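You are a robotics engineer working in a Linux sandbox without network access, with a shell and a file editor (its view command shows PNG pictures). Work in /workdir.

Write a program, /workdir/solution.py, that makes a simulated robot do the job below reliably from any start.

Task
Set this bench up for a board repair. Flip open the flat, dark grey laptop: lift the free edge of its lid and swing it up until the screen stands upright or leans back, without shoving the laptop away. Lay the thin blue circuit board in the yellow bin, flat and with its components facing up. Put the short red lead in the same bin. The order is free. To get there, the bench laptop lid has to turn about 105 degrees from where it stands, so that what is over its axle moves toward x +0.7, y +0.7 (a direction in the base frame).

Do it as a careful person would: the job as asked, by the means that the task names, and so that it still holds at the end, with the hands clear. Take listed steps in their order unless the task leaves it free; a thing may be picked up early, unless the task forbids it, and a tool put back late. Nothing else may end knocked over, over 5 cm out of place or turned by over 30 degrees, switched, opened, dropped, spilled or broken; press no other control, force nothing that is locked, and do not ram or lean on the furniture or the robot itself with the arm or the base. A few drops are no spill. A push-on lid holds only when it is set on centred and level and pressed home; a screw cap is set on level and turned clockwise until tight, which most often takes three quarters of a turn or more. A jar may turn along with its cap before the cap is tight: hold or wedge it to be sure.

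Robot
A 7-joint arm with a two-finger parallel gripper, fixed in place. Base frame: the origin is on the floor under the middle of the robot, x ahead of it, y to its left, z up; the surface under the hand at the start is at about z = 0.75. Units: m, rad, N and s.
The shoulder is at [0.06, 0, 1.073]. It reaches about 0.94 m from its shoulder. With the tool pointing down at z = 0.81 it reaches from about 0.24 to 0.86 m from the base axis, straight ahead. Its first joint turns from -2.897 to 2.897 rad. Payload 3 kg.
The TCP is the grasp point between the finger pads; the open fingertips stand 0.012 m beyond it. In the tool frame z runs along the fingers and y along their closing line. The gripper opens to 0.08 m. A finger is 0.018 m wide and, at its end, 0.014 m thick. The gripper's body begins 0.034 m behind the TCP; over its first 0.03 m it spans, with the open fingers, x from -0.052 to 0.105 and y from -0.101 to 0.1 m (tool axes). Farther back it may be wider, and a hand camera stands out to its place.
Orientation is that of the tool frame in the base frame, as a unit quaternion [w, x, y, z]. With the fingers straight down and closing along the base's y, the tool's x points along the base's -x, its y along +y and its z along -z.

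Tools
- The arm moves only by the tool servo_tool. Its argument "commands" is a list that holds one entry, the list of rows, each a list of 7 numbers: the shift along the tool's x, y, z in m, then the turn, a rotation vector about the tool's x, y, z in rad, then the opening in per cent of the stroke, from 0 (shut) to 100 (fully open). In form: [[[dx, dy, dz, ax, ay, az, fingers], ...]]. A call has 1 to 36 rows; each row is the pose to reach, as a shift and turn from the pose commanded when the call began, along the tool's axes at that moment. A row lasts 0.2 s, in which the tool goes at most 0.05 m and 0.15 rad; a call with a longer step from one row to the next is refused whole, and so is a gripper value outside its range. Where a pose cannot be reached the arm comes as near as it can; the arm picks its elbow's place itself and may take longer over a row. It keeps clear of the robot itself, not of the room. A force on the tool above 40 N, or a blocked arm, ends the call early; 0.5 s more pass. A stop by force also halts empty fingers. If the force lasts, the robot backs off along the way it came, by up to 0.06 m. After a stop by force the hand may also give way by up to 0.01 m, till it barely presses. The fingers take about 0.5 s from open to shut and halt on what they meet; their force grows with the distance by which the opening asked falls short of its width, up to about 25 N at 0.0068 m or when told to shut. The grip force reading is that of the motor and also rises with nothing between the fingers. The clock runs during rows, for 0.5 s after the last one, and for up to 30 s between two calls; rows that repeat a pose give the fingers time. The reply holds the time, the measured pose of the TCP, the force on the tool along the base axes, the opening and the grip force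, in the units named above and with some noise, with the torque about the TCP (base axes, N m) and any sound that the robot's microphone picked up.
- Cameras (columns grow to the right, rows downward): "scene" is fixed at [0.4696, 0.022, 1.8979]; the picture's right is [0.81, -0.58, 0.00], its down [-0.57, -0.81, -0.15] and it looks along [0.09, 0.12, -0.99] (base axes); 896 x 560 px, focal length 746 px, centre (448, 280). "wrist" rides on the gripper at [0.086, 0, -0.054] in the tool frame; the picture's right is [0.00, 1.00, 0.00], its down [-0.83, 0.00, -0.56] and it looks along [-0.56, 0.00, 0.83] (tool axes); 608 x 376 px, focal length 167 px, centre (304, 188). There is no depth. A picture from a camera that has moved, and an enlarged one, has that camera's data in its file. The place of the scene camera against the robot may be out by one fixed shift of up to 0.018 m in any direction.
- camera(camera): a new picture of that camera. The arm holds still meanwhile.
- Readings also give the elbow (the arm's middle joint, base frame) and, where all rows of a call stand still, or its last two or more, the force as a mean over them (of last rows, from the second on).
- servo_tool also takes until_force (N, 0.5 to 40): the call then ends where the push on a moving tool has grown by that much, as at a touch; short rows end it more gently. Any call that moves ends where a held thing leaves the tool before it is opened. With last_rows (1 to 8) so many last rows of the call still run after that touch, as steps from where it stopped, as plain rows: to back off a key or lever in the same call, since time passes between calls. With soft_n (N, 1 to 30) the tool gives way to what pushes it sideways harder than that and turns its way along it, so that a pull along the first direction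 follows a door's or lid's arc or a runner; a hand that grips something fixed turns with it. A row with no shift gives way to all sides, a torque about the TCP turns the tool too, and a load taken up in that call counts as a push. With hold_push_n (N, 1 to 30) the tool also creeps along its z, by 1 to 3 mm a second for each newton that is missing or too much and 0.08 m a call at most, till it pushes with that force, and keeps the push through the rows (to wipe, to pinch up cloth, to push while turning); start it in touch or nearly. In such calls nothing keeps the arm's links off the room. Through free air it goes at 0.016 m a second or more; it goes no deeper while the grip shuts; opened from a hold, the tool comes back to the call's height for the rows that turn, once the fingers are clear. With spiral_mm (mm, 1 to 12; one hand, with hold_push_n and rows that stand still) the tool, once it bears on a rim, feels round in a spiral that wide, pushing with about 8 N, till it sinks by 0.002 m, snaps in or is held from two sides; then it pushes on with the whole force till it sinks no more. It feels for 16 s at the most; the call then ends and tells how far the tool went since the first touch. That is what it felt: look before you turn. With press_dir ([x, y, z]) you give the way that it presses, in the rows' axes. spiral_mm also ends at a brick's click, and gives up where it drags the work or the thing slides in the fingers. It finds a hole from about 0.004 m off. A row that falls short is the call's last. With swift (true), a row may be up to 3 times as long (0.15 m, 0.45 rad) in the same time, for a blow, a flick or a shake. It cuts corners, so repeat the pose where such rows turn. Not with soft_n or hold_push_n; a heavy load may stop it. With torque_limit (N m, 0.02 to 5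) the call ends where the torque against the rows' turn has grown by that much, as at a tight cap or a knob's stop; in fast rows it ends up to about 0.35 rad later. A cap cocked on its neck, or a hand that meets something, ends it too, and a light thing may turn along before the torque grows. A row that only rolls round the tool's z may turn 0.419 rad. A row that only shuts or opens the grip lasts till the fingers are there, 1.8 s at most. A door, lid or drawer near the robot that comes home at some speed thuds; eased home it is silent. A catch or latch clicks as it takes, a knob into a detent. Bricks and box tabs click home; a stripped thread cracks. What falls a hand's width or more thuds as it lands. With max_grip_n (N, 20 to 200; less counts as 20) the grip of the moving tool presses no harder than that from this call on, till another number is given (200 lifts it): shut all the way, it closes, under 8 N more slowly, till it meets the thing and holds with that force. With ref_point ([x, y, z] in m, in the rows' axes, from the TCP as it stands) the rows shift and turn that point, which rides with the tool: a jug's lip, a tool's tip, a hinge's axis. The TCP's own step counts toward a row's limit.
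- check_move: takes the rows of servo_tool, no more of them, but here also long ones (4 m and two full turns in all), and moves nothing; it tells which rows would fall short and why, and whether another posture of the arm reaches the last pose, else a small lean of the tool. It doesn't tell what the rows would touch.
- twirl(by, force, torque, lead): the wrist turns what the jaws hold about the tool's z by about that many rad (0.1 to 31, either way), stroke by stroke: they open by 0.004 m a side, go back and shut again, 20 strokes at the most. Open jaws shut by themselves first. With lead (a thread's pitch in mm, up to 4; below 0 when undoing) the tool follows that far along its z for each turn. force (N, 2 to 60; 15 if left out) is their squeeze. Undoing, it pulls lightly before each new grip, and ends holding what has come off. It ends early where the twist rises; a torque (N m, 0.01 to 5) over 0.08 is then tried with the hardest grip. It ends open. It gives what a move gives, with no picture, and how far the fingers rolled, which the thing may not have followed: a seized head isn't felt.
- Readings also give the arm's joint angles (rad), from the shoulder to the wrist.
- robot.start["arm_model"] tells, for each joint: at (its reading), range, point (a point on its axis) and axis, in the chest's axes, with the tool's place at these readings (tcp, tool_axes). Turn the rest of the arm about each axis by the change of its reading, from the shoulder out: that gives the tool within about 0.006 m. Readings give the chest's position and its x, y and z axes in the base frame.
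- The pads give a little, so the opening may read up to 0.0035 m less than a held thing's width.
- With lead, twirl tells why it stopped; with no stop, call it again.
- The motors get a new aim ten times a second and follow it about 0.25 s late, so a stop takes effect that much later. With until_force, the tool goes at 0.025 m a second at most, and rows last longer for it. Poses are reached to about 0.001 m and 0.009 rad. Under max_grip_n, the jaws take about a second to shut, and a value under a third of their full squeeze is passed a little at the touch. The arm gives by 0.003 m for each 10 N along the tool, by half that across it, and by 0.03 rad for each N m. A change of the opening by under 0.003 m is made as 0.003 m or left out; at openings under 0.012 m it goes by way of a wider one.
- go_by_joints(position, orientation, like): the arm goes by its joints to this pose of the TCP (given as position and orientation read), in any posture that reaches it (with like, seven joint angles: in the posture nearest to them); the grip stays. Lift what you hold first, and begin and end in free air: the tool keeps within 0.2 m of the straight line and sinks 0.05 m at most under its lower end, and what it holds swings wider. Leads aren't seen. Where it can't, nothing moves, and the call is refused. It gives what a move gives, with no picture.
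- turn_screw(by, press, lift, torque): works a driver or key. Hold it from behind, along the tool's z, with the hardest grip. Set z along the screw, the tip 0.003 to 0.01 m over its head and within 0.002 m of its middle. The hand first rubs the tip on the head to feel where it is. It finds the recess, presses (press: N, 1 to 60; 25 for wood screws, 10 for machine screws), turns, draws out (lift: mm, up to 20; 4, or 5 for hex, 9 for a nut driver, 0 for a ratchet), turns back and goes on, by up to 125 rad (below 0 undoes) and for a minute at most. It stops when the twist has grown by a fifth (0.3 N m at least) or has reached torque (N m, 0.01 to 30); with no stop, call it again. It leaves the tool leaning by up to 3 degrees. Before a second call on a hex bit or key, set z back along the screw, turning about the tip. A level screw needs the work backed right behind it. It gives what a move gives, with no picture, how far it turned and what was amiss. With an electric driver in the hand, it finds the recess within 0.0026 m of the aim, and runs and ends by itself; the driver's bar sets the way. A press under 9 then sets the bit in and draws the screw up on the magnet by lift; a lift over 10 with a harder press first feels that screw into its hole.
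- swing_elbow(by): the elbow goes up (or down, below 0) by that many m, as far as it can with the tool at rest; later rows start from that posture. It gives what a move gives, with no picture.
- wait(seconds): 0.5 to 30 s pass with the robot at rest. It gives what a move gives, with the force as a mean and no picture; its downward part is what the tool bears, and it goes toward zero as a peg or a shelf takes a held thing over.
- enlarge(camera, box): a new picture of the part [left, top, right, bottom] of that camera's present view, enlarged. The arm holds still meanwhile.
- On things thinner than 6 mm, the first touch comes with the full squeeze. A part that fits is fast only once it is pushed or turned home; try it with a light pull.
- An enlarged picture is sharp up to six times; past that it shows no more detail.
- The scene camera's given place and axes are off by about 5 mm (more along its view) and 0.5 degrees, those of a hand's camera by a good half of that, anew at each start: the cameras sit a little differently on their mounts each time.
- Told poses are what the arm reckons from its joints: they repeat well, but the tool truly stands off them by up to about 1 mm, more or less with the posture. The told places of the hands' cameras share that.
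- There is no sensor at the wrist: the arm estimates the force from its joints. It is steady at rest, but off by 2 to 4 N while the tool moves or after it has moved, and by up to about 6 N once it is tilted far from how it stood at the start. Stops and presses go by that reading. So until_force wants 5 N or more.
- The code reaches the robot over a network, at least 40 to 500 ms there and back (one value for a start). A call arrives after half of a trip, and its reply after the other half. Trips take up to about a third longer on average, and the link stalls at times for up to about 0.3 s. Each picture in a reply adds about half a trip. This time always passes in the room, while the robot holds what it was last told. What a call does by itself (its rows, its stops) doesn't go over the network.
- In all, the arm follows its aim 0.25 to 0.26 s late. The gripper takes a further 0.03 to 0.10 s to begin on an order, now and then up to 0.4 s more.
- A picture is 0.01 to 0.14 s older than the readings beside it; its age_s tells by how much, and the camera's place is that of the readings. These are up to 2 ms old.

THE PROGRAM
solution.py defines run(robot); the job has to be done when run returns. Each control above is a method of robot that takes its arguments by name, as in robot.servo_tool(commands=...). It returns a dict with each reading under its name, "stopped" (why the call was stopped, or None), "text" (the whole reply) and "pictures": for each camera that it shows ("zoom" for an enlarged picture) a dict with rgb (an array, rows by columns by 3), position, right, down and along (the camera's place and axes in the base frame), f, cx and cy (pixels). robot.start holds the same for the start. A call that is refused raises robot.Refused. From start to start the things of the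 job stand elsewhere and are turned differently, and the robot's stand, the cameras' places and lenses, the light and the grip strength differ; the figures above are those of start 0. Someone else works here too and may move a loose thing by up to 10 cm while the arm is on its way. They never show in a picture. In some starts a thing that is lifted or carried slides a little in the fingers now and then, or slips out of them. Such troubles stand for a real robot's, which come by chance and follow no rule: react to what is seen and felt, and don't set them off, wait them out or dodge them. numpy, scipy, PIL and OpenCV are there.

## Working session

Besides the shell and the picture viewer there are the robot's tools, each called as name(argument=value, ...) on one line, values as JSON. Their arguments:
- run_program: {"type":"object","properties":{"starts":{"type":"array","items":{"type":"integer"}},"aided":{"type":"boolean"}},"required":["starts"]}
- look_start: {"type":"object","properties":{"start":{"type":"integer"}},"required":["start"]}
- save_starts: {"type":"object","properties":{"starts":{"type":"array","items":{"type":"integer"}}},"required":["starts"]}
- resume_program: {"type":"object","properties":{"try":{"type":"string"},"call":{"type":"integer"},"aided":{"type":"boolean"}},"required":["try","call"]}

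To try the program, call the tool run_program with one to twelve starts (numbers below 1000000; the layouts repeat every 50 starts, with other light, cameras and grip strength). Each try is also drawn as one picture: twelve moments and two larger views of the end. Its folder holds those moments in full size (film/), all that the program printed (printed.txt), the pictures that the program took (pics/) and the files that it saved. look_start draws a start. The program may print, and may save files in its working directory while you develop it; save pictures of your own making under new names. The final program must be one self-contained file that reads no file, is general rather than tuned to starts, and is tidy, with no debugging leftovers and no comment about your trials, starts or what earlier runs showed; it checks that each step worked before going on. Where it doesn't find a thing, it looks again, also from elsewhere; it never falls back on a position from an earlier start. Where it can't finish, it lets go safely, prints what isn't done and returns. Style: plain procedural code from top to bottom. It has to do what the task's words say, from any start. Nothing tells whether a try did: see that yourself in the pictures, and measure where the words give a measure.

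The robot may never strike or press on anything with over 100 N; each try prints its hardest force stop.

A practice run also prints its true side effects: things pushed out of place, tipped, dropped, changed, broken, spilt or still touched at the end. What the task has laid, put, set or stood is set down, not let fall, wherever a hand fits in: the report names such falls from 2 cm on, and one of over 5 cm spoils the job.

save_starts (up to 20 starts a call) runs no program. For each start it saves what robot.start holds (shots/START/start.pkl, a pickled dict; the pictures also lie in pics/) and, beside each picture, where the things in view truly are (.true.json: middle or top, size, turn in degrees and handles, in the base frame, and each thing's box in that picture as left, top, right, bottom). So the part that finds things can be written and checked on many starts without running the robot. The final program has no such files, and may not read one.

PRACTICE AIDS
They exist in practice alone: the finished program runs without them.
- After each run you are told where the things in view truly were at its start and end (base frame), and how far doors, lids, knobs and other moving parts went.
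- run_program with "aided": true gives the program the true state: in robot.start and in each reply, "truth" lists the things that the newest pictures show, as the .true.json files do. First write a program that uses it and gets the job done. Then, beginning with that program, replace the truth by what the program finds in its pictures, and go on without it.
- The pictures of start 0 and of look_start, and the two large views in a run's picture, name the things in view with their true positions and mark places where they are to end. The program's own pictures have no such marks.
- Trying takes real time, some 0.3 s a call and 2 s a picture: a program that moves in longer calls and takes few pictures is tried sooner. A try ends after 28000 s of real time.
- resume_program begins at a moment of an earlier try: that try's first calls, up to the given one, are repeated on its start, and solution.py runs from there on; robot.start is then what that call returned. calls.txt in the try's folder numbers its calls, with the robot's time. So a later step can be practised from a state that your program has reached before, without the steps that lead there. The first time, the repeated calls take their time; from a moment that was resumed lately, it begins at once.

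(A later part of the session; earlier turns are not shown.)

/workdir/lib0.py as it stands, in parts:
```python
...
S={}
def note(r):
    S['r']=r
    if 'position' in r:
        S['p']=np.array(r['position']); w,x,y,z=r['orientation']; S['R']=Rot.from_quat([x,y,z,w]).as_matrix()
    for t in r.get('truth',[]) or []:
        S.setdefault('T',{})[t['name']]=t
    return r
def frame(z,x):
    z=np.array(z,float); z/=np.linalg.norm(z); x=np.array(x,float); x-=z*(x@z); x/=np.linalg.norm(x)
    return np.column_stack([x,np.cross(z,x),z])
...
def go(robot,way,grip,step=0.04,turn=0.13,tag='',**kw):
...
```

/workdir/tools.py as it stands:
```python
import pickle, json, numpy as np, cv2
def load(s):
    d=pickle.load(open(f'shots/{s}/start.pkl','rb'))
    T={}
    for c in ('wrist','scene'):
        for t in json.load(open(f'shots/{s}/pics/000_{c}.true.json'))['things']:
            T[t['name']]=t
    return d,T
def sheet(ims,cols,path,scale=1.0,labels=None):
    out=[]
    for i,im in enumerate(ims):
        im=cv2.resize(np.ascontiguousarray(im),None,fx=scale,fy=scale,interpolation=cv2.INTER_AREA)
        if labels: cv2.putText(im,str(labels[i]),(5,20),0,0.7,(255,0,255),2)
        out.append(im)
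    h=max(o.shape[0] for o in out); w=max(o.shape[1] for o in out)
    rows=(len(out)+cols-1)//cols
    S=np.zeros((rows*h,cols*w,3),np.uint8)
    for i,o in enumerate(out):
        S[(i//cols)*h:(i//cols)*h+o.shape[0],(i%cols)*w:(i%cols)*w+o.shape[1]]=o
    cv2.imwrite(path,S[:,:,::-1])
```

View /workdir/runs/002_start2/film.png

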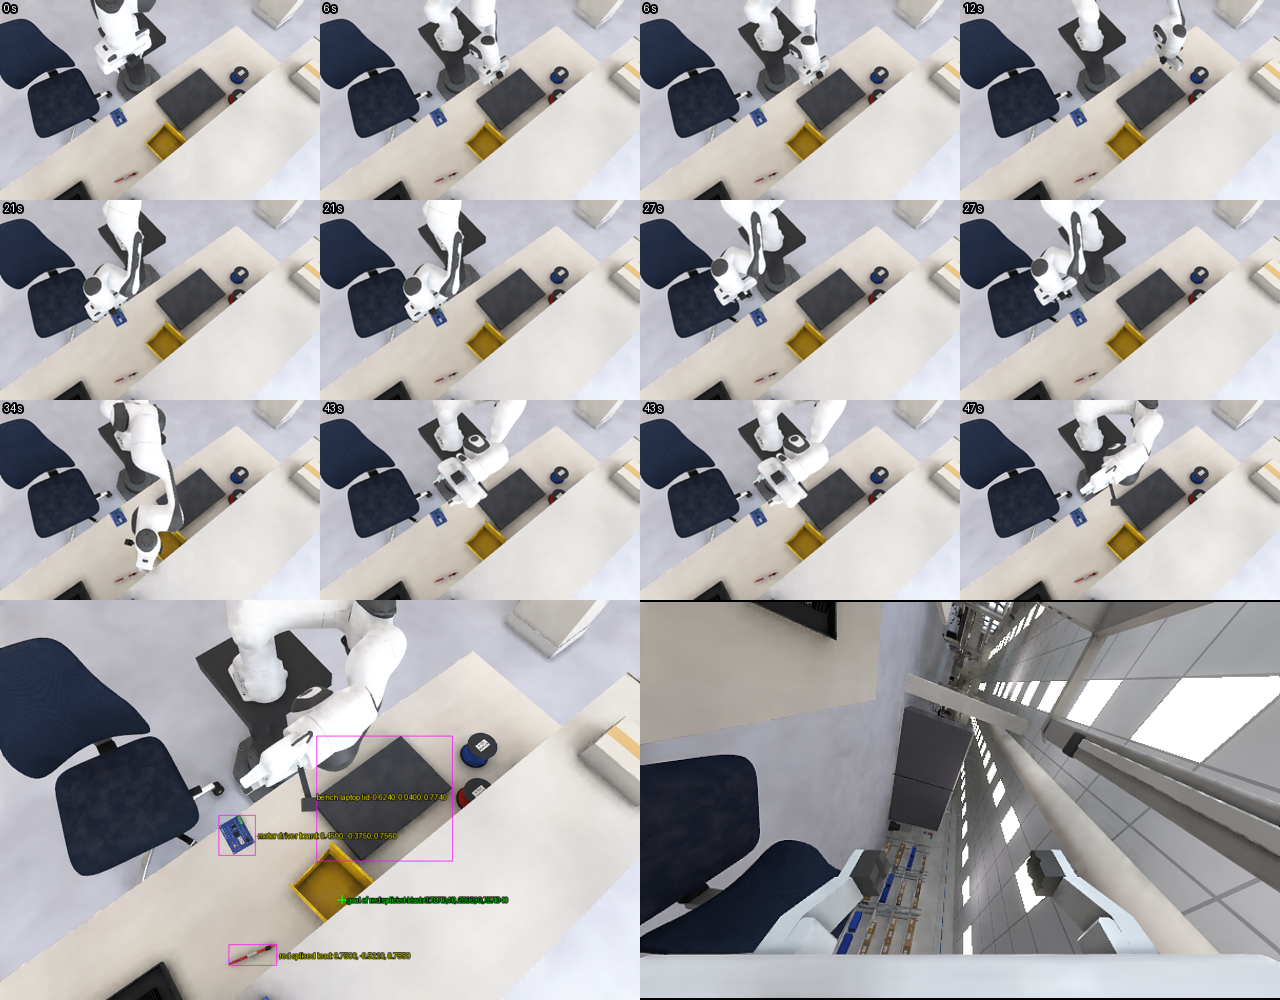

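```bash
cd /workdir; python3 -c "
from tools import *
import glob
ims=[cv2.imread(f)[:,:,::-1] for f in sorted(glob.glob('runs/002_start2/pics/*zoom.png'))]
print([i.shape for i in ims])
ims+=[cv2.imread('runs/002_start2/film/'+f)[:,:,::-1] for f in ('08_34s.png','09_43s.png')]
print([i.shape for i in ims])
sheet(ims,2,'pics/a.png')
"; cat runs/002_start2/pics/006_zoom.json
```

```text
[(376, 608, 3), (376, 608, 3), (376, 608, 3), (376, 608, 3)]
[(376, 608, 3), (376, 608, 3), (376, 608, 3), (376, 608, 3), (400, 640, 3), (400, 640, 3)]
{"position": [0.3866, 0.2208, 0.8126], "right": [0.0092, 1.0, 0.0008], "down": [0.5586, -0.0058, 0.8294], "along": [0.8294, -0.0072, -0.5586], "f": 417.6, "cx": 304.0, "cy": 220.6, "age_s": 0.023}
```

View /workdir/pics/a.png

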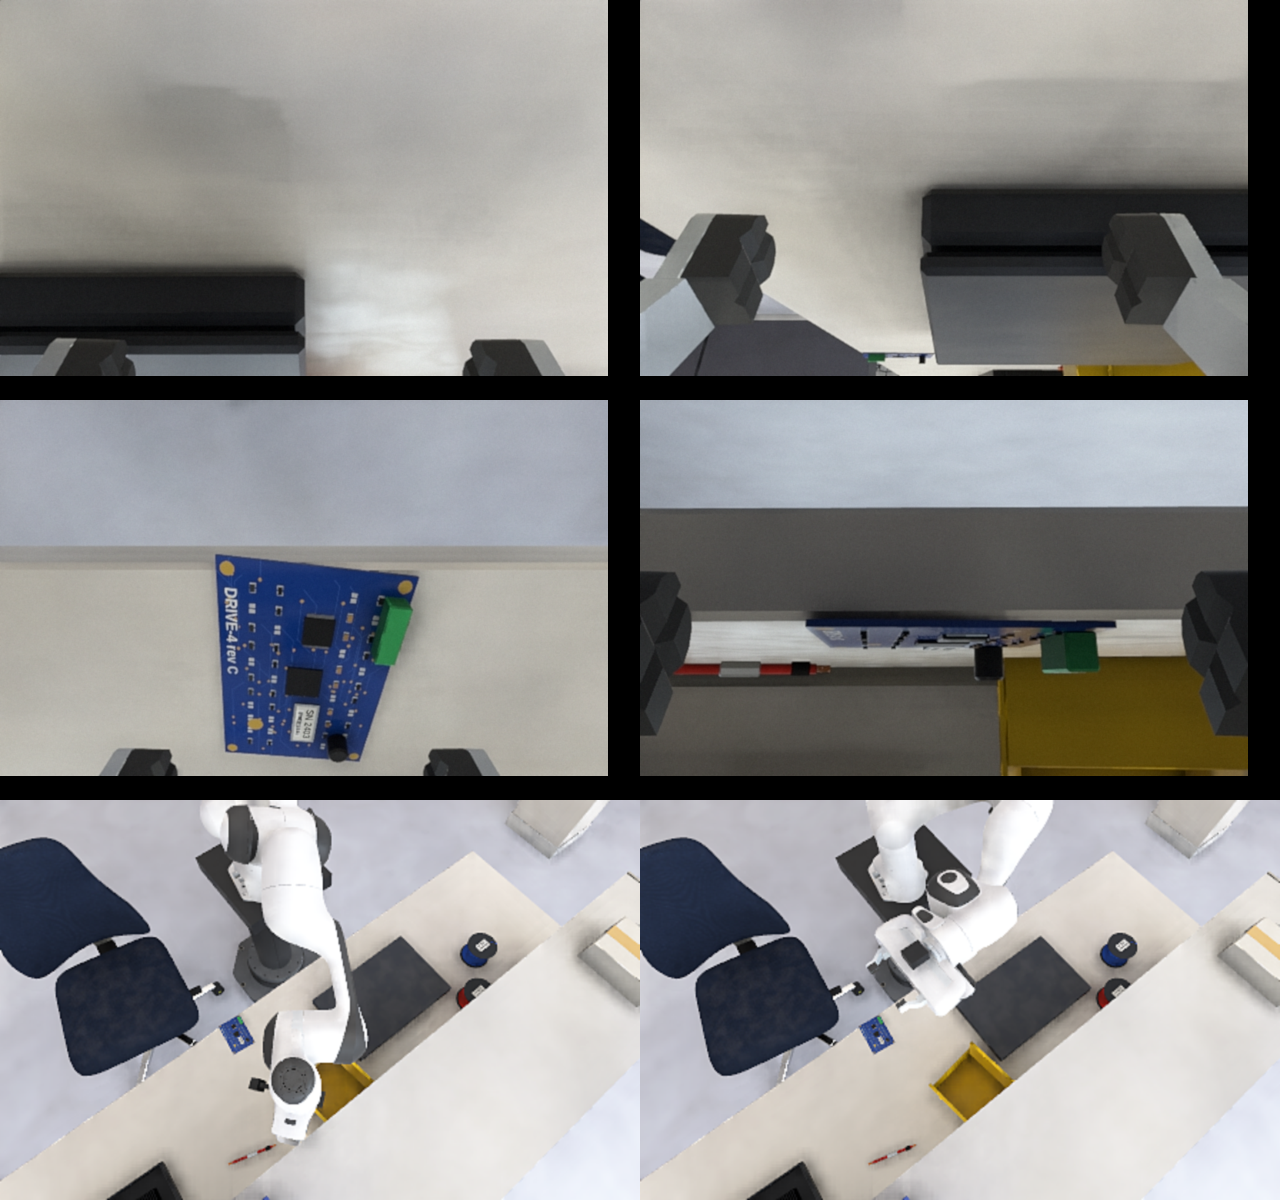

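```bash
cd /workdir; cat > body.py <<'E'
def proj(pic,P):
    d=np.array(P)-pic['position']; z=d@pic['along']
    return pic['cx']+pic['f']*(d@pic['right'])/z, pic['cy']+pic['f']*(d@pic['down'])/z
def run(robot):
    note(robot.start); T=S['T']; sc=robot.start['pictures']['scene']; log=[]
    def shot(cam,box=None):
        r=robot.enlarge(camera=cam,box=[int(b) for b in box]) if box else robot.camera(camera=cam)
        pic=list(r['pictures'].values())[0]; log.append((pic,S['p'],S['R'])); print(list(r.keys()))
    def hand(w,back):
        x,y=proj(sc,S['p']-back*S['R'][:,2]); shot('scene',[max(0,x-w*1.6),max(0,y-w),min(896,x+w*1.6),min(560,y+w)])
    u=np.array([1.,0,0]); v=np.array([0,1.,0]); up=np.array([0,0,1.])
    c=np.array(T['yellow parts bin 901']['top'])
    go(robot,[(c+0.2*up-0.25*u,frame(-up,-u))],100); shot('wrist')
    go(robot,[(c+0.2*up-0.1*u,frame(-up,-u))],100); shot('wrist'); shot('wrist',[154,60,454,245])
    go(robot,[(c+0.2*up-0.25*u,frame(-up,-u))],100)
    go(robot,[(c+0.06*up-0.2*u,frame(-up+0.5*u,-u))],100); shot('wrist'); shot('wrist',[184,120,424,270])
    go(robot,[(c+0.1*up-0.2*u-0.2*v,frame(-up,-v))],100)
    go(robot,[(c+0.08*up-0.1*u-0.18*v,frame(-up+0.3*v+0.2*u,-v))],100); shot('wrist'); shot('wrist',[104,100,404,300])
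    go(robot,[(c+0.2*up-0.25*u-0.2*v,frame(-up,-u))],100)
    P=np.array([0.6,sc['position'][1],1.25])
    go(robot,[(P,frame(-up,-u))],100); shot('wrist')
    P=np.array([sc['position'][0]+0.03,sc['position'][1],1.3])
    go(robot,[(P,frame(u-v,-up))],100); hand(170,0.05); hand(70,0.02); shot('wrist')
    go(robot,[(P,frame(u-v,-up))],0); go(robot,[(P,frame(u-v,-up))],0); hand(50,0.02); shot('wrist')
    go(robot,[(P,frame(u-v,-u-v))],100); hand(170,0.05); hand(50,0.02)
    go(robot,[(P,frame(u-v,up))],100); hand(170,0.05)
    pickle.dump(log,open('log.pkl','wb'))
E
cat lib0.py body.py > solution.py
```

```text
(no output)
```

run_program(starts=[19], aided=true)

```text
start 19: the program ran to its end; ended at 37 s after 29 calls; force stops 0; side effects: none; picture: runs/003_start19/film.png
truly, at the start (base frame, m): bench laptop lid middle [0.62, 0.11, 0.774], turned to -0.0 degrees (shut 0.0, open 125.0); motor driver board middle [0.576, -0.252, 0.756], turned -133.0 degrees; yellow parts bin 901 top [0.78, -0.18, 0.754], turned -82.0 degrees; red spliced lead middle [0.662, -0.563, 0.755], turned -68.0 degrees
truly, at the end (base frame, m): bench laptop lid middle [0.62, 0.11, 0.774], turned to -0.0 degrees (shut 0.0, open 125.0); motor driver board middle [0.576, -0.252, 0.756], turned -133.0 degrees; yellow parts bin 901 top [0.78, -0.18, 0.754], turned -82.0 degrees; red spliced lead middle [0.662, -0.563, 0.755], turned -68.0 degrees
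truly, parts that move: bench laptop lid turns from 0 (shut) to 125 (open) degrees: -0 at the start, -0 to -0 on the way, -0 at the end
 -0.1797  0.9548] err [-0.0003  0.0003  0.0008] ang 0.004 F [1.3, 0.1, -0.4] op 0.08 0.1 stop None
['stopped', 'text', 'taken', 'truth', 'pictures']
['stopped', 'text', '2.03 times; it has an f, cx and cy of its own', 'truth', 'pictures']
 t 6.8 p [ 0.529  -0.1797  0.9523] err [-0.001   0.0003 -0.0017] ang 0.006 F [0.3, -0.3, -0.3] op 0.08 0.1 stop None
 t 8.4 p [ 0.5809 -0.1795  0.815 ] err [0.0009 0.0005 0.001 ] ang 0.007 F [-1.6, 0.0, -0.4] op 0.08 0.1 stop None
['stopped', 'text', 'taken', 'truth', 'pictures']
['stopped', 'text', '2.51 times; it has an f, cx and cy of its own', 'truth', 'pictures']
 t 12.7 p [ 0.5786 -0.3812  0.8515] err [-0.0014 -0.0012 -0.0025] ang 0.006 F [0.1, -0.9, -0.3] op 0.08 0.1 stop None
 t 14.3 p [ 0.6806 -0.3603  0.8344] err [ 0.0006 -0.0003  0.0004] ang 0.007 F [0.2, 0.9, 0.0] op 0.08 0.0 stop None
['stopped', 'text', 'taken', 'truth', 'pictures']
['stopped', 'text', '1.88 times; it has an f, cx and cy of its own', 'truth', 'pictures']
 t 18.4 p [ 0.5298 -0.3796  0.954 ] err [-0.0002  0.0004  0.    ] ang 0.007 F [-0.4, -0.1, -0.3] op 0.08 0.1 stop None
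 t 21.3 p [ 0.6    -0.1599  1.2503] err [ 0.     -0.0003  0.0003] ang 0.002 F [1.2, -0.6, -1.0] op 0.08 0.1 stop None
['stopped', 'text', 'taken', 'truth', 'pictures']
 t 25.3 p [ 0.5052 -0.1606  1.3006] err [-0.0005 -0.001   0.0006] ang 0.006 F [-3.5, -0.3, -1.7] op 0.08 0.0 stop None
['stopped', 'text', '1.65 times; it has an f, cx and cy of its own', 'truth', 'pictures']
['stopped', 'text', '4.00 times; it has an f, cx and cy of its own', 'truth', 'pictures']
['stopped', 'text', 'taken', 'truth', 'pictures']
 t 27.6 p [ 0.5064 -0.1592  1.3   ] err [0.0007 0.0004 0.    ] ang 0.003 F [-2.7, -1.0, -1.3] op 0.0 24.1 stop None
 t 28.6 p [ 0.5052 -0.1597  1.2999] err [-0.0005 -0.0001 -0.0001] ang 0.004 F [-3.2, -1.0, -1.8] op 0.0 23.1 stop None
['stopped', 'text', '5.60 times; it has an f, cx and cy of its own', 'truth', 'pictures']
['stopped', 'text', 'taken', 'truth', 'pictures']
 t 32.7 p [ 0.5057 -0.16    1.2999] err [ 0.     -0.0004 -0.0001] ang 0.004 F [-2.9, -1.7, -0.5] op 0.08 0.1 stop None
['stopped', 'text', '1.65 times; it has an f, cx and cy of its own', 'truth', 'pictures']
['stopped', 'text', '5.60 times; it has an f, cx and cy of its own', 'truth', 'pictures']
 t 36.9 p [ 0.506  -0.1591  1.3001] err [0.0003 0.0005 0.0001] ang 0.007 F [-2.1, -0.3, -2.0] op 0.08 0.0 stop None
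['stopped', 'text', '1.65 times; it has an f, cx and cy of its own', 'truth', 'pictures']
```

```bash
cd /workdir; cat >> tools.py <<'E'
def proj(pic,P):
    d=np.array(P,float)-pic['position']; z=d@pic['along']
    return np.stack([pic['cx']+pic['f']*(d@pic['right'])/z, pic['cy']+pic['f']*(d@pic['down'])/z],-1)
def ray(pic,x,y):
    d=np.array(pic['along'])+(x-pic['cx'])/pic['f']*np.array(pic['right'])+(y-pic['cy'])/pic['f']*np.array(pic['down']); return d/np.linalg.norm(d)
def onz(pic,x,y,z):
    d=ray(pic,x,y); return pic['position']+d*(z-pic['position'][2])/d[2]
E
python3 -c "
from tools import *
L=pickle.load(open('runs/003_start19/log.pkl','rb'))
sheet([L[i][0]['rgb'] for i in (0,1,2,3,4,5,6,7,12)],3,'pics/a.png',1,(0,1,2,3,4,5,6,7,12))
ims=[]
for i,ax in ((8,1),(9,1),(11,1),(13,0),(14,0),(15,1)):
    pic,p,R=L[i]; im=pic['rgb'].copy()
    st=0.05 if i in(8,13,15) else 0.01
    for a in np.arange(-4,5)*st:
        for b in np.arange(-7,3)*st:
            x,y=proj(pic,p+R[:,ax]*a+R[:,2]*b); cv2.circle(im,(int(x),int(y)),2 if (a or b) else 4,(255,0,0) if a>=0 else (0,160,0),-1)
    ims.append(im)
sheet(ims,2,'pics/b.png')
"
```

```text
(no output)
```

View /workdir/pics/a.png

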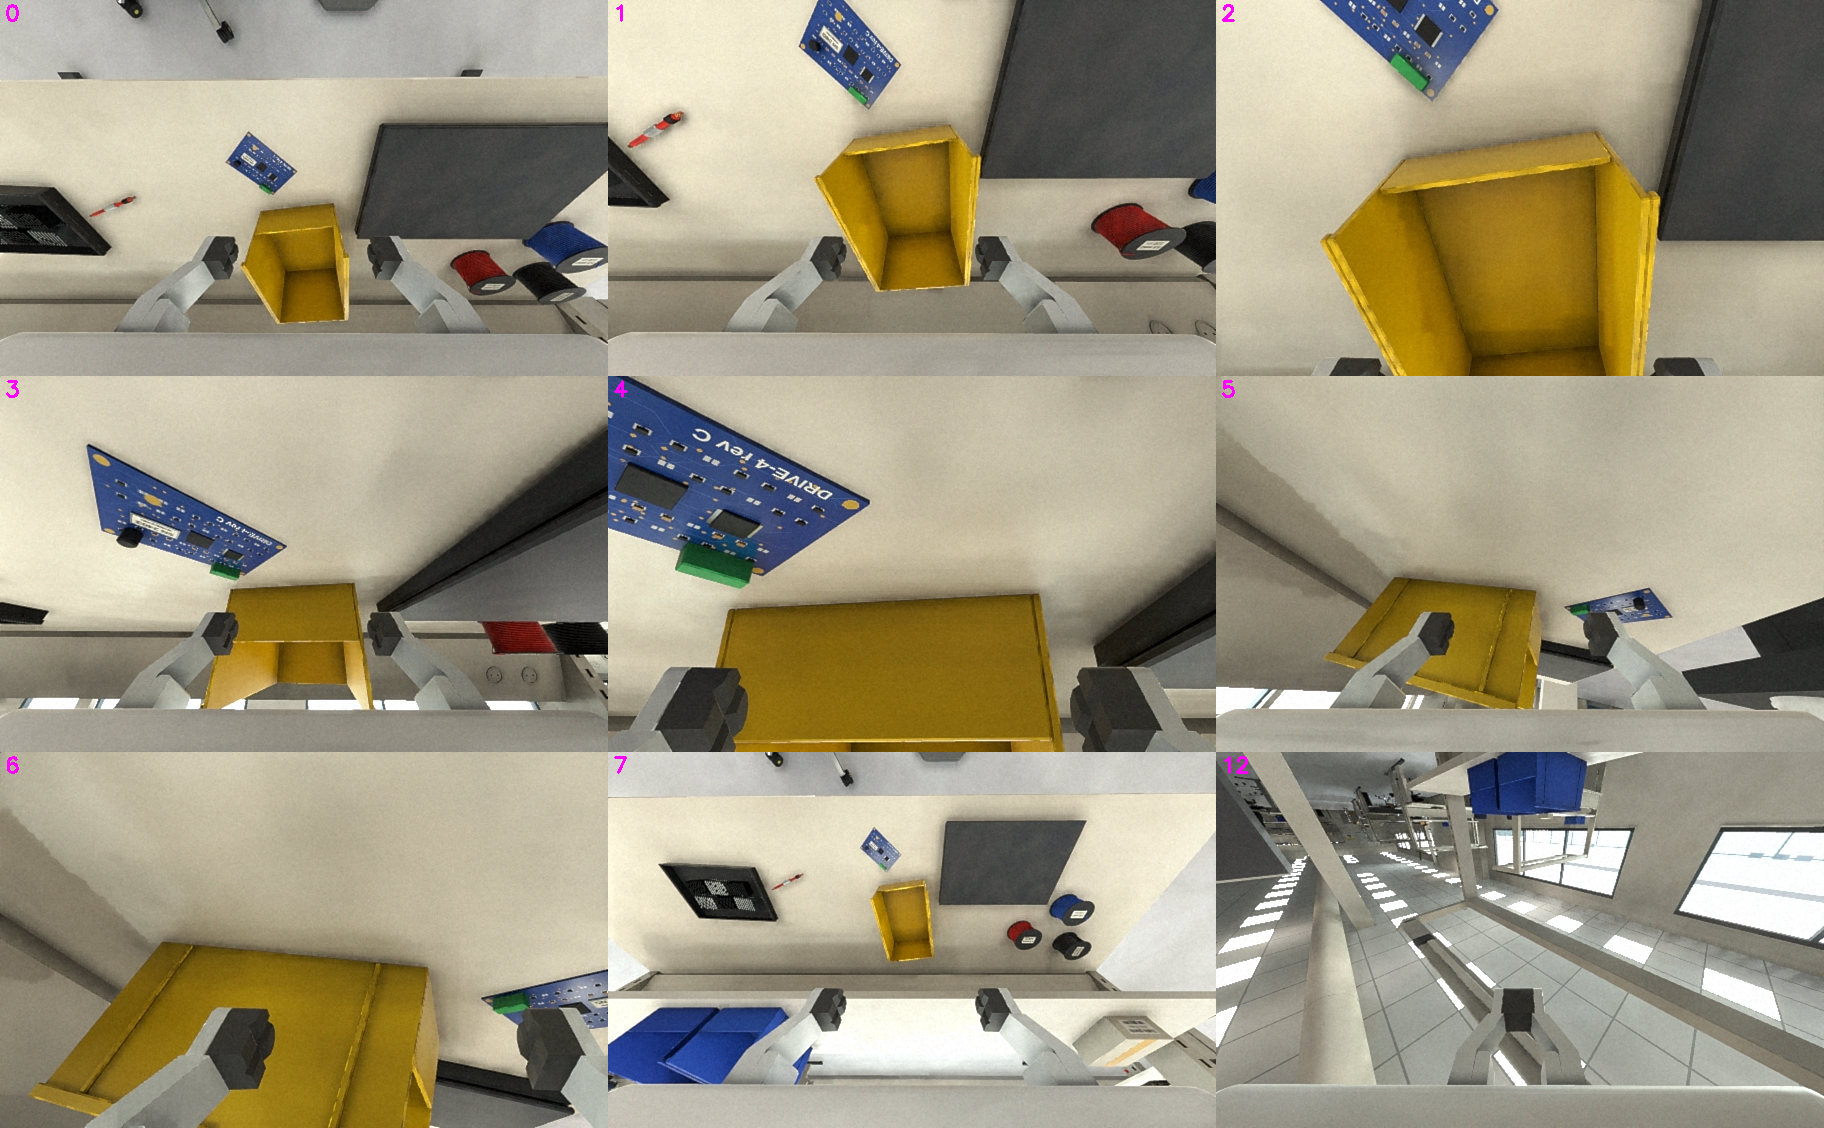

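View /workdir/pics/b.png

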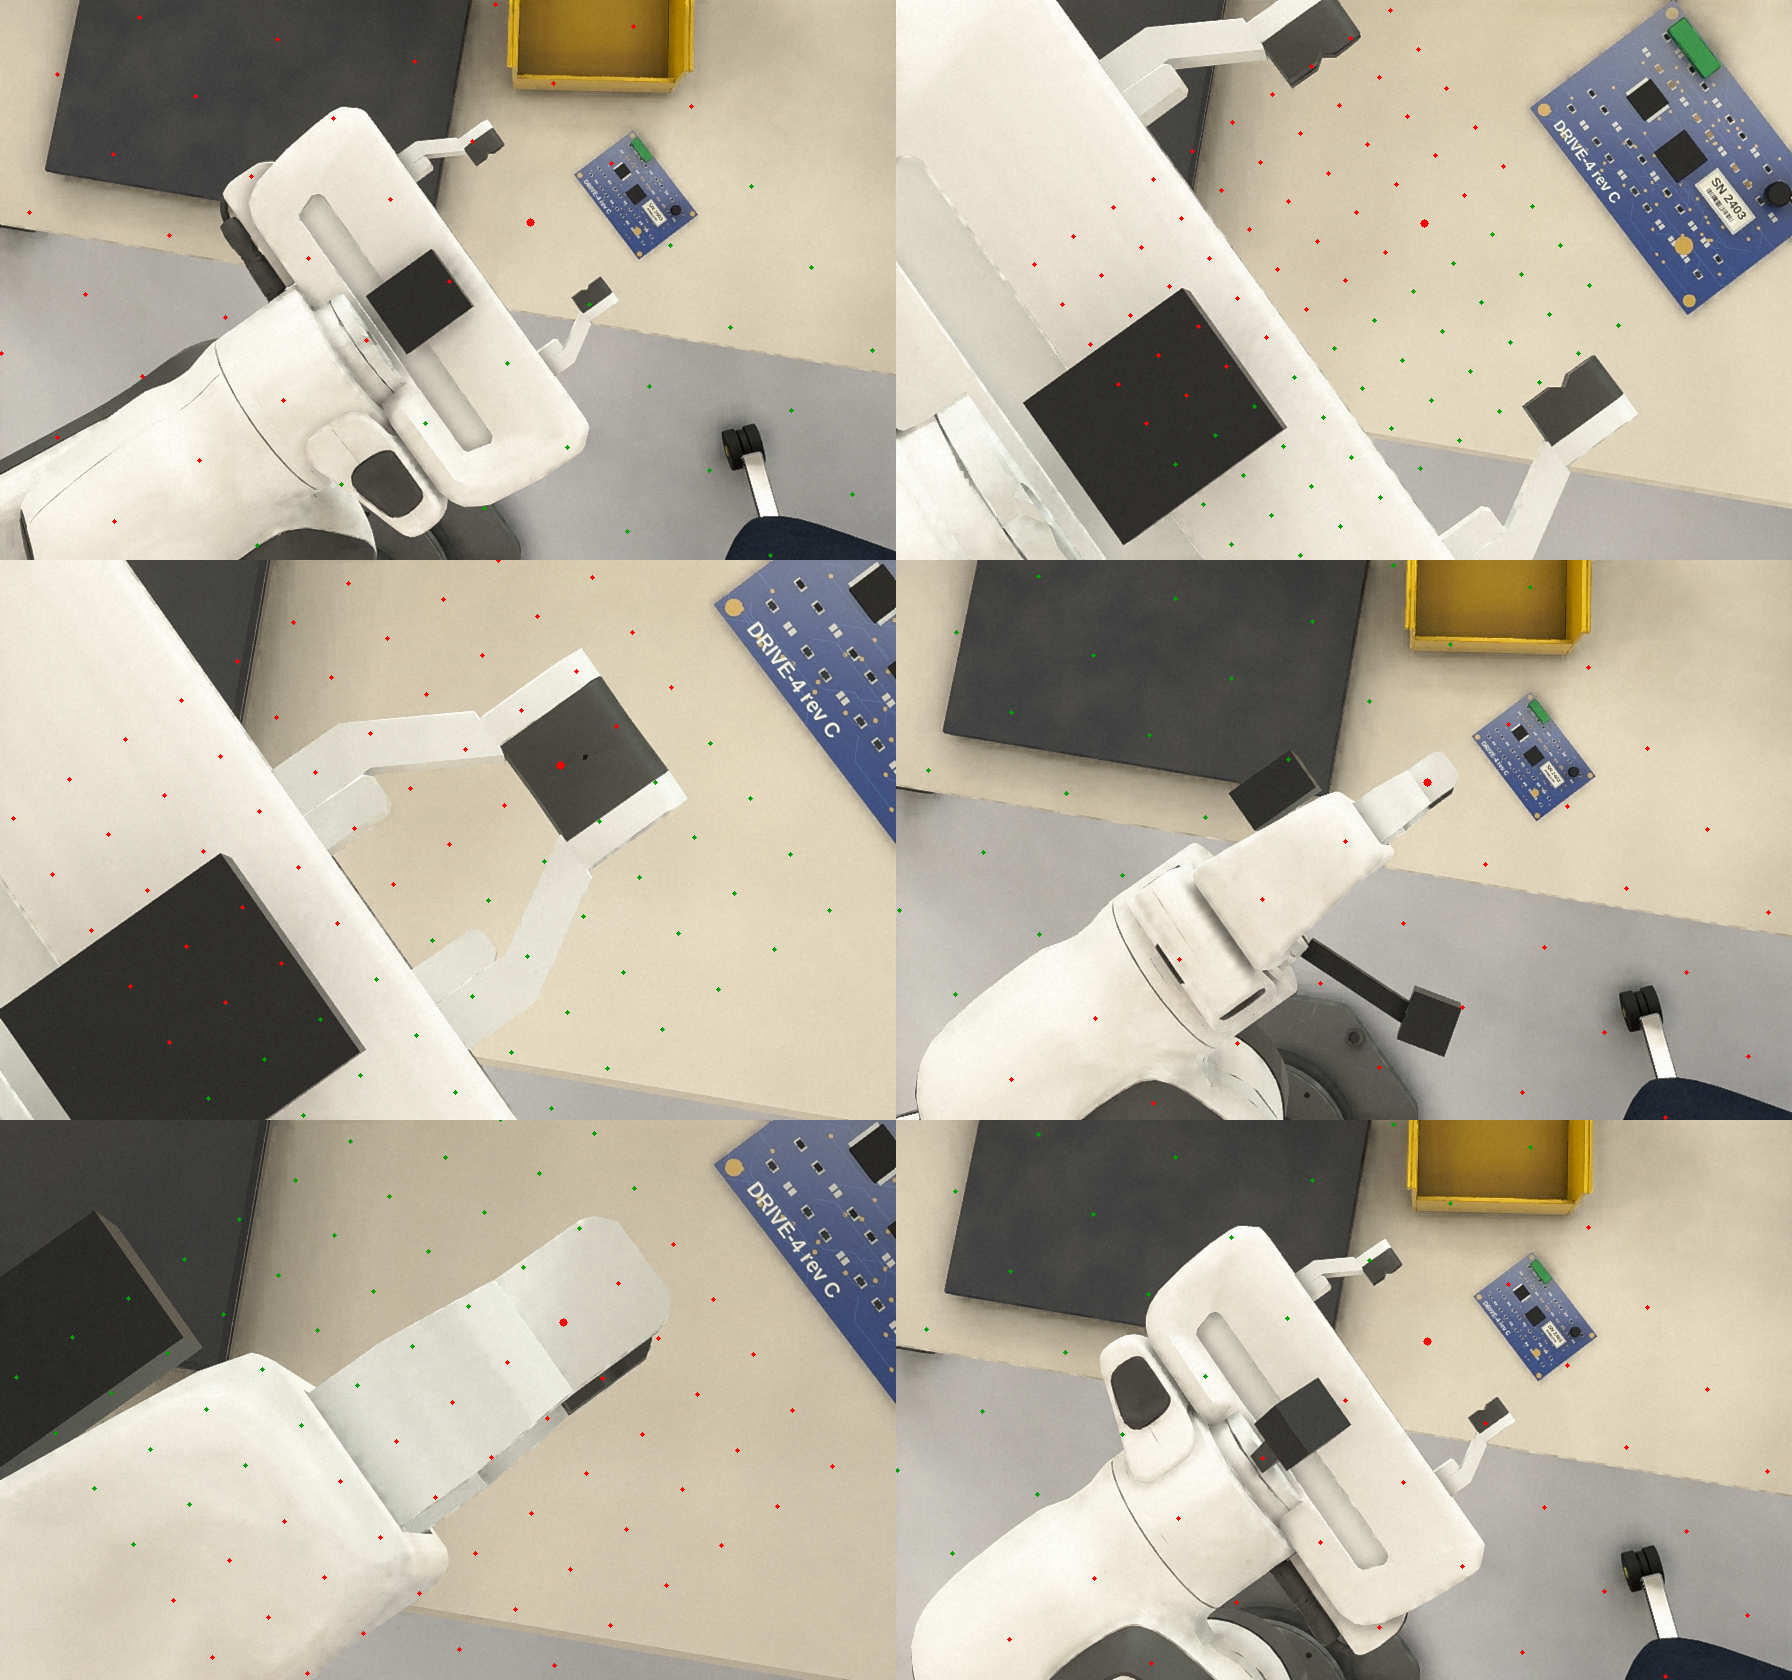

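```bash
cd /workdir; cat >> tools.py <<'E'
def tri(obs):
    A=np.zeros((3,3));b=np.zeros(3)
    for pic,x,y in obs:
        d=ray(pic,x,y);M=np.eye(3)-np.outer(d,d);A+=M;b+=M@pic['position']
    P=np.linalg.solve(A,b)
    return P,[np.round(proj(pic,P)-[x,y],1) for pic,x,y in obs]
def crop(im,box,k):
    x0,y0,x1,y1=box; o=cv2.resize(np.ascontiguousarray(im[y0:y1,x0:x1]),None,fx=k,fy=k,interpolation=cv2.INTER_CUBIC)
    st=20
    for x in range(-(-x0//st)*st,x1,st):
        cv2.line(o,(int((x-x0)*k),0),(int((x-x0)*k),8),(255,0,0),1); cv2.putText(o,str(x),(int((x-x0)*k)-10,20),0,0.35,(255,0,0),1)
        for y in range(-(-y0//st)*st,y1,st): cv2.circle(o,(int((x-x0)*k),int((y-y0)*k)),1,(255,0,0),-1)
    for y in range(-(-y0//st)*st,y1,st): cv2.putText(o,str(y),(2,int((y-y0)*k)+4),0,0.35,(255,0,0),1)
    return o
np.set_printoptions(precision=4,suppress=True,linewidth=160)
E
python3 -c "
from tools import *
L=[l[0] for l in pickle.load(open('runs/003_start19/log.pkl','rb'))]
d,T=load(19); sc=d['pictures']['scene']
a=np.radians(8); Rb=np.array([[np.cos(a),-np.sin(a),0],[np.sin(a),np.cos(a),0],[0,0,1]]); c=np.array([0.78,-0.18,0.75])
def B(o):
    P,e=tri(o); print(Rb.T@(P-c),e)
B([(L[0],333,204),(L[1],951-608,125),(L[2],1597-1216,132),(L[3],354,584-376),(L[4],1040-608,594-376)])
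B([(L[0],261,211),(L[1],857-608,139),(L[2],1406-1216,160),(L[4],729-608,609-376)])
B([(L[2],1611-1216,161),(L[3],362,641-376),(L[4],1060-608,740-376)])
B([(L[0],243,263),(L[1],815-608,177),(L[2],1321-1216,239),(L[5],1526-1216,709-376)])
B([(L[0],276,323),(L[1],876-608,291),(L[5],1325-1216,659-376)])
B([(L[0],348,320),(L[1],971-608,285)])
for x,y in ((888-608,234),(953-608,229)): print('floor',Rb.T@(onz(L[1],x,y,0.754)-c))
# shelf: edge is along y
def sh(pic,x,y):
    r=ray(pic,x,y); return [(z,round(float(onz(pic,x,y,z)[0]),4)) for z in (1.15,1.175,1.2,1.225,1.25)]
print(sh(L[7],304,991-752)); print(sh(L[7],304,998-752))
print('bench',onz(L[7],304,795-752,0.75),onz(L[0],304,78,0.75))
LL=pickle.load(open('runs/003_start19/log.pkl','rb'))
sheet([crop(L[7]['rgb'],(250,200,400,290),5),crop(sc['rgb'],(500,0,700,120),4),crop(L[13]['rgb'],(300,170,600,520),2.5),crop(d['pictures']['wrist']['rgb'],(250,230,400,330),5)],2,'pics/a.png')
"
```

```text
[-0.1145  0.0747  0.0017] [array([ 0.2, -0.6]), array([-0.5,  0.2]), array([1.1, 0.4]), array([ 0.3, -0.2]), array([-1.9,  1.9])]
[-0.1143 -0.0718  0.0009] [array([ 0.6, -0.1]), array([-1.6, -0.3]), array([-1.1, -0. ]), array([ 4.7, -0.2])]
[-0.1132  0.0733  0.0605] [array([ 3.8, -0.9]), array([-0.7, -0. ]), array([-4.2, -0.8])]
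[-0.1182 -0.0753  0.1184] [array([-1.6,  0.5]), array([ 0.8, -2.9]), array([ 3.5, -7. ]), array([-6.4,  3.4])]
[ 0.1125 -0.0774  0.1198] [array([ 0.3, -0.1]), array([-0.2, -0.4]), array([-1. ,  0.6])]
[0.1024 0.0803 0.125 ] [array([0.6, 0.4]), array([-0.8, -0.5])]
floor [ 0.1049 -0.0686  0.004 ]
floor [0.1085 0.0774 0.004 ]
[(1.15, 0.7075), (1.175, 0.6763), (1.2, 0.6451), (1.225, 0.6139), (1.25, 0.5827)]
[(1.15, 0.7232), (1.175, 0.6895), (1.2, 0.6557), (1.225, 0.622), (1.25, 0.5882)]
bench [ 0.4494 -0.1595  0.75  ] [ 0.4489 -0.1799  0.75  ]
```

View /workdir/pics/a.png

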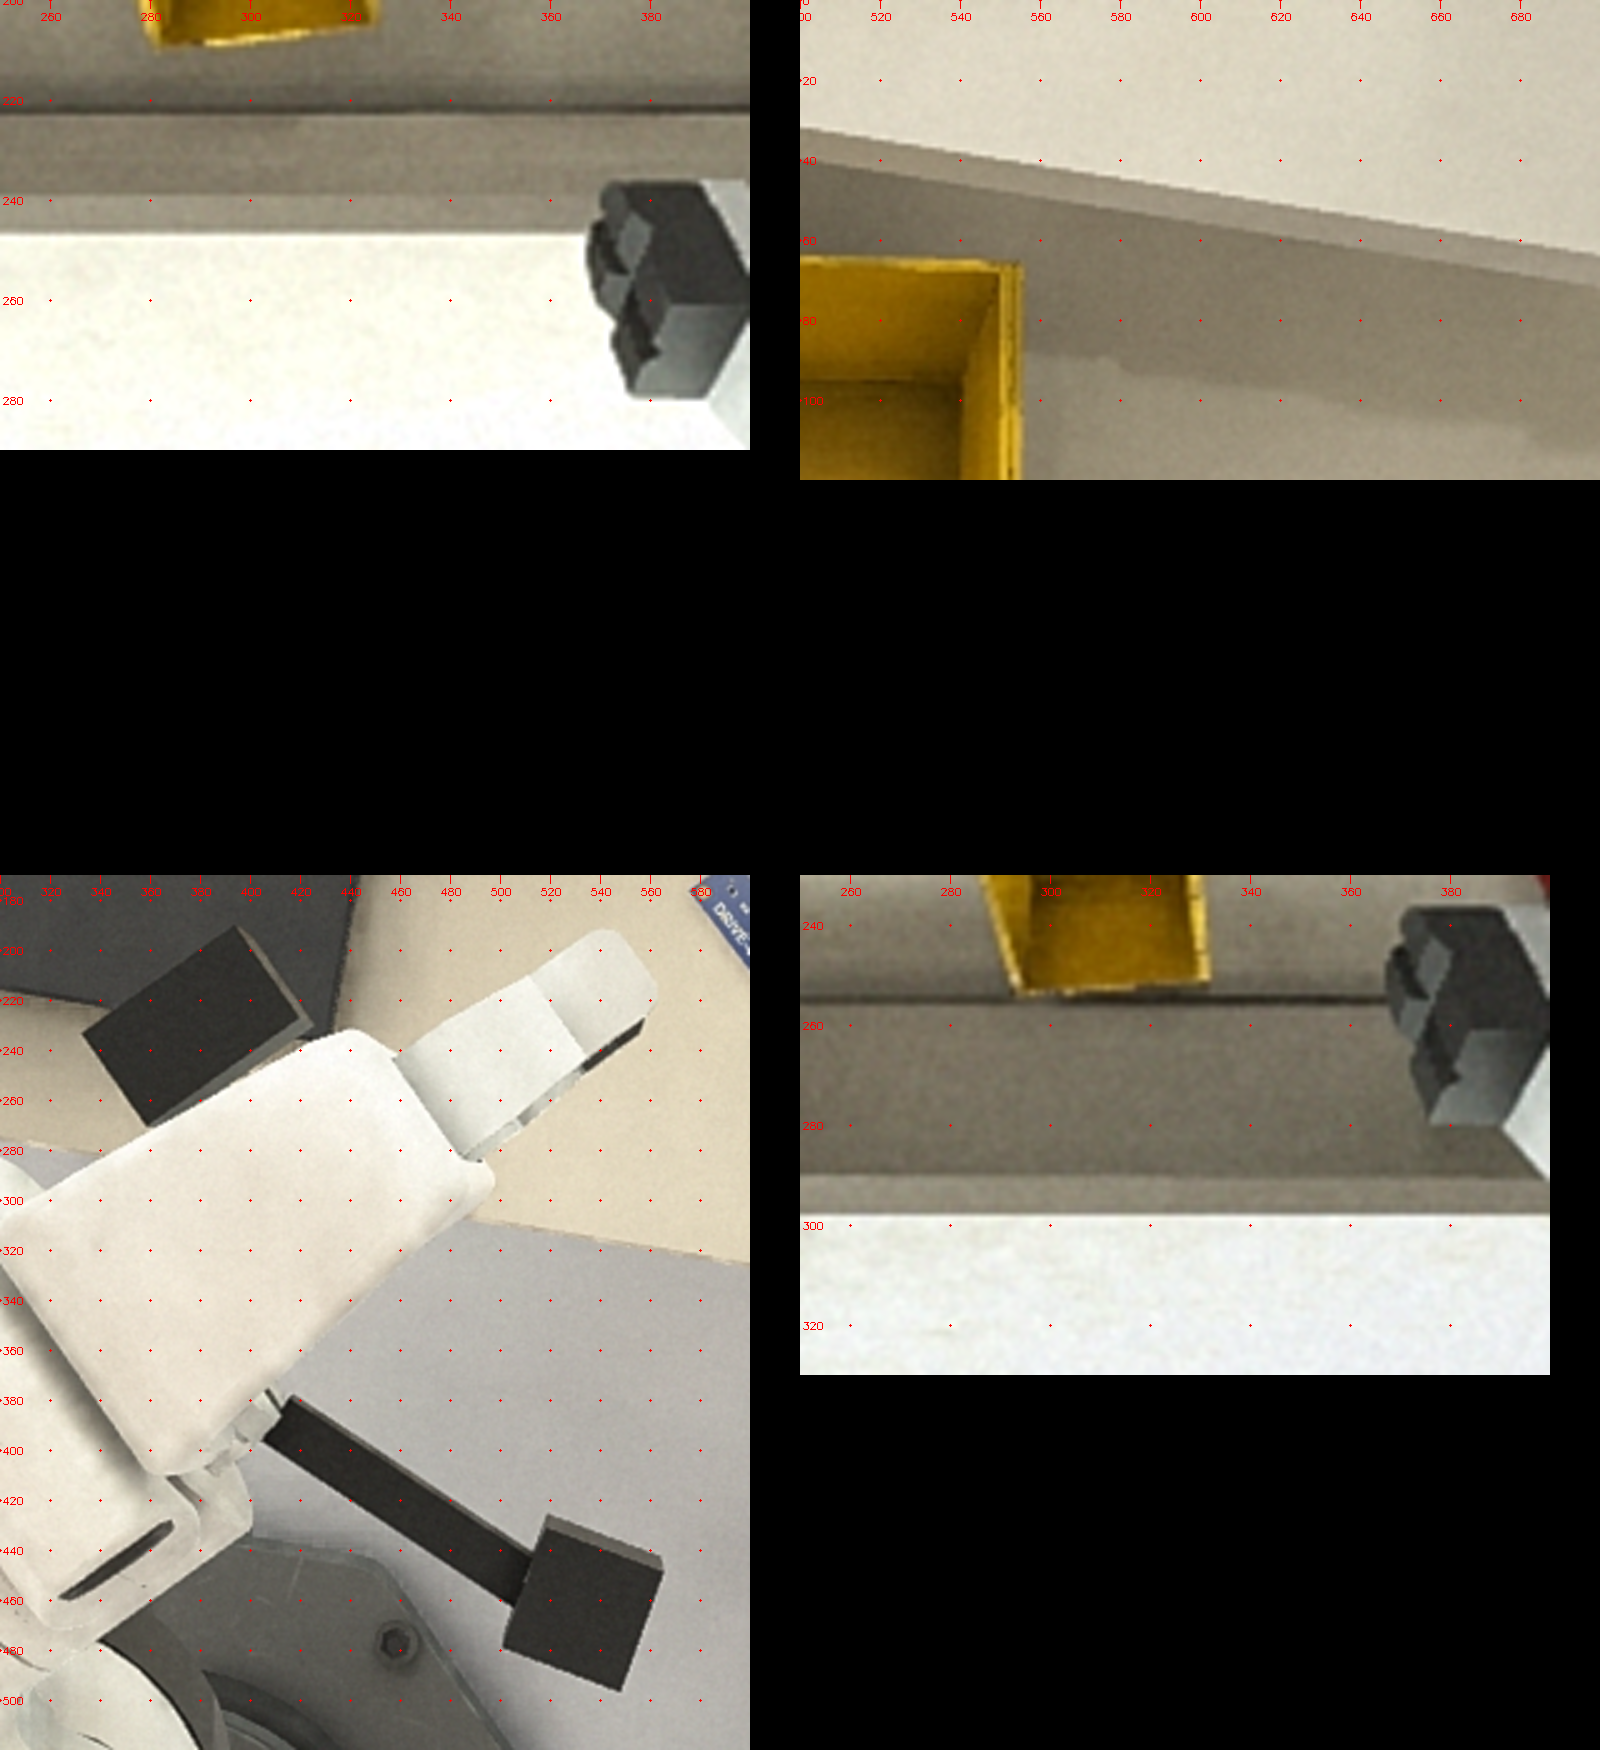

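```bash
cd /workdir; python3 -c "
from tools import *
LL=pickle.load(open('runs/003_start19/log.pkl','rb')); L=[l[0] for l in LL]
d,T=load(19); sc=d['pictures']['scene']; w=d['pictures']['wrist']
def tri2(obs):
    A=np.zeros((2,2));b=np.zeros(2)
    for pic,x,y in obs:
        r=ray(pic,x,y)[[0,2]]; r/=np.linalg.norm(r); M=np.eye(2)-np.outer(r,r);A+=M;b+=M@pic['position'][[0,2]]
    return np.linalg.solve(A,b)
print('top',tri2([(L[7],304,246.5),(w,304,297.6),(sc,600,46)]),'bottom',tri2([(L[7],304,238.7),(w,304,290),(sc,600,53)]))
print('back',onz(L[7],304,222,0.75))
def tool(i,x,y,ax,val):
    pic,p,R=LL[i]; o=R.T@(pic['position']-p); r=R.T@ray(pic,x,y); return o+r*(val-o[ax])/r[ax]
print('R',LL[13][2], LL[13][2].T@(L[13]['position']-LL[13][1]))
for n,x,y,v in [('tip',552,201,.054),('tipL',512,210,.054),('tipR',534,247,.054),('blk',394,190,.017),('blk',333,233,.017),('blk',360,270,.017),('blk',420,226,.017),('stalk top',416,380,.004),('stalk top',404,395,.004),('stalk',512,443,.004),('cam',517,430,.012),('cam',564,448,.012),('cam',548,496,.012),('cam',501,478,.012)]: print(n,tool(13,x,y,1,v*np.sign((LL[13][2].T@(L[13]['position']-LL[13][1]))[1])))
for x,y in [(1183-896,289),(1024-896,403),(1123-896,544),(1283-896,428)]: print('blk',tool(9,x,y,0,-.052))
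for x,y in [(581,649-560),(687,798-560),(481,717-560),(590,873-560),(340,724-560),(535,992-560),(272,771-560),(597,676-560),(500,745-560),(585,757-560)]: print('fing',tool(11,x,y,0,-.009))
for x,y in [(1318-896,1378-1120),(1350-896,1422-1120),(1276-896,1405-1120),(1305-896,1450-1120)]: print('cam',tool(15,x,y,0,.1))
"

```

```text
top [0.8661 1.0462] bottom [0.8673 1.0229]
back [ 1.0853 -0.1586  0.75  ]
R [[-0.7065  0.0016  0.7077]
 [-0.7077 -0.0039 -0.7065]
 [ 0.0016 -1.      0.0039]] [ 0.0219 -0.6178 -0.0191]
tip [-0.0007 -0.054   0.0118]
tipL [-0.0079 -0.054  -0.0055]
tipR [ 0.0116 -0.054  -0.0071]
blk [-0.0512 -0.017  -0.0458]
blk [-0.0512 -0.017  -0.082 ]
blk [-0.0289 -0.017  -0.0815]
blk [-0.0295 -0.017  -0.0456]
stalk top [ 0.0302 -0.004  -0.0911]
stalk top [ 0.0327 -0.004  -0.1   ]
stalk [ 0.0823 -0.004  -0.0703]
cam [ 0.0779 -0.012  -0.0641]
cam [ 0.0979 -0.012  -0.0506]
cam [ 0.1119 -0.012  -0.07  ]
cam [ 0.0919 -0.012  -0.0835]
blk [-0.052   0.0149 -0.0459]
blk [-0.052   0.015  -0.0824]
blk [-0.052  -0.0172 -0.0824]
blk [-0.052  -0.0171 -0.0458]
fing [-0.009   0.0118  0.0119]
fing [-0.009  -0.0147  0.0119]
fing [-0.009   0.0121 -0.0057]
fing [-0.009  -0.0154 -0.0058]
fing [-0.009   0.0231 -0.023 ]
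fing [-0.009  -0.0248 -0.0222]
fing [-0.009   0.0232 -0.0349]
fing [-0.009   0.0073  0.0115]
fing [-0.009   0.0072 -0.0058]
fing [-0.009  -0.0013  0.0033]
cam [ 0.1    -0.0102 -0.05  ]
cam [ 0.1     0.0125 -0.0496]
cam [ 0.1    -0.0111 -0.0706]
cam [ 0.1     0.0111 -0.0714]
```

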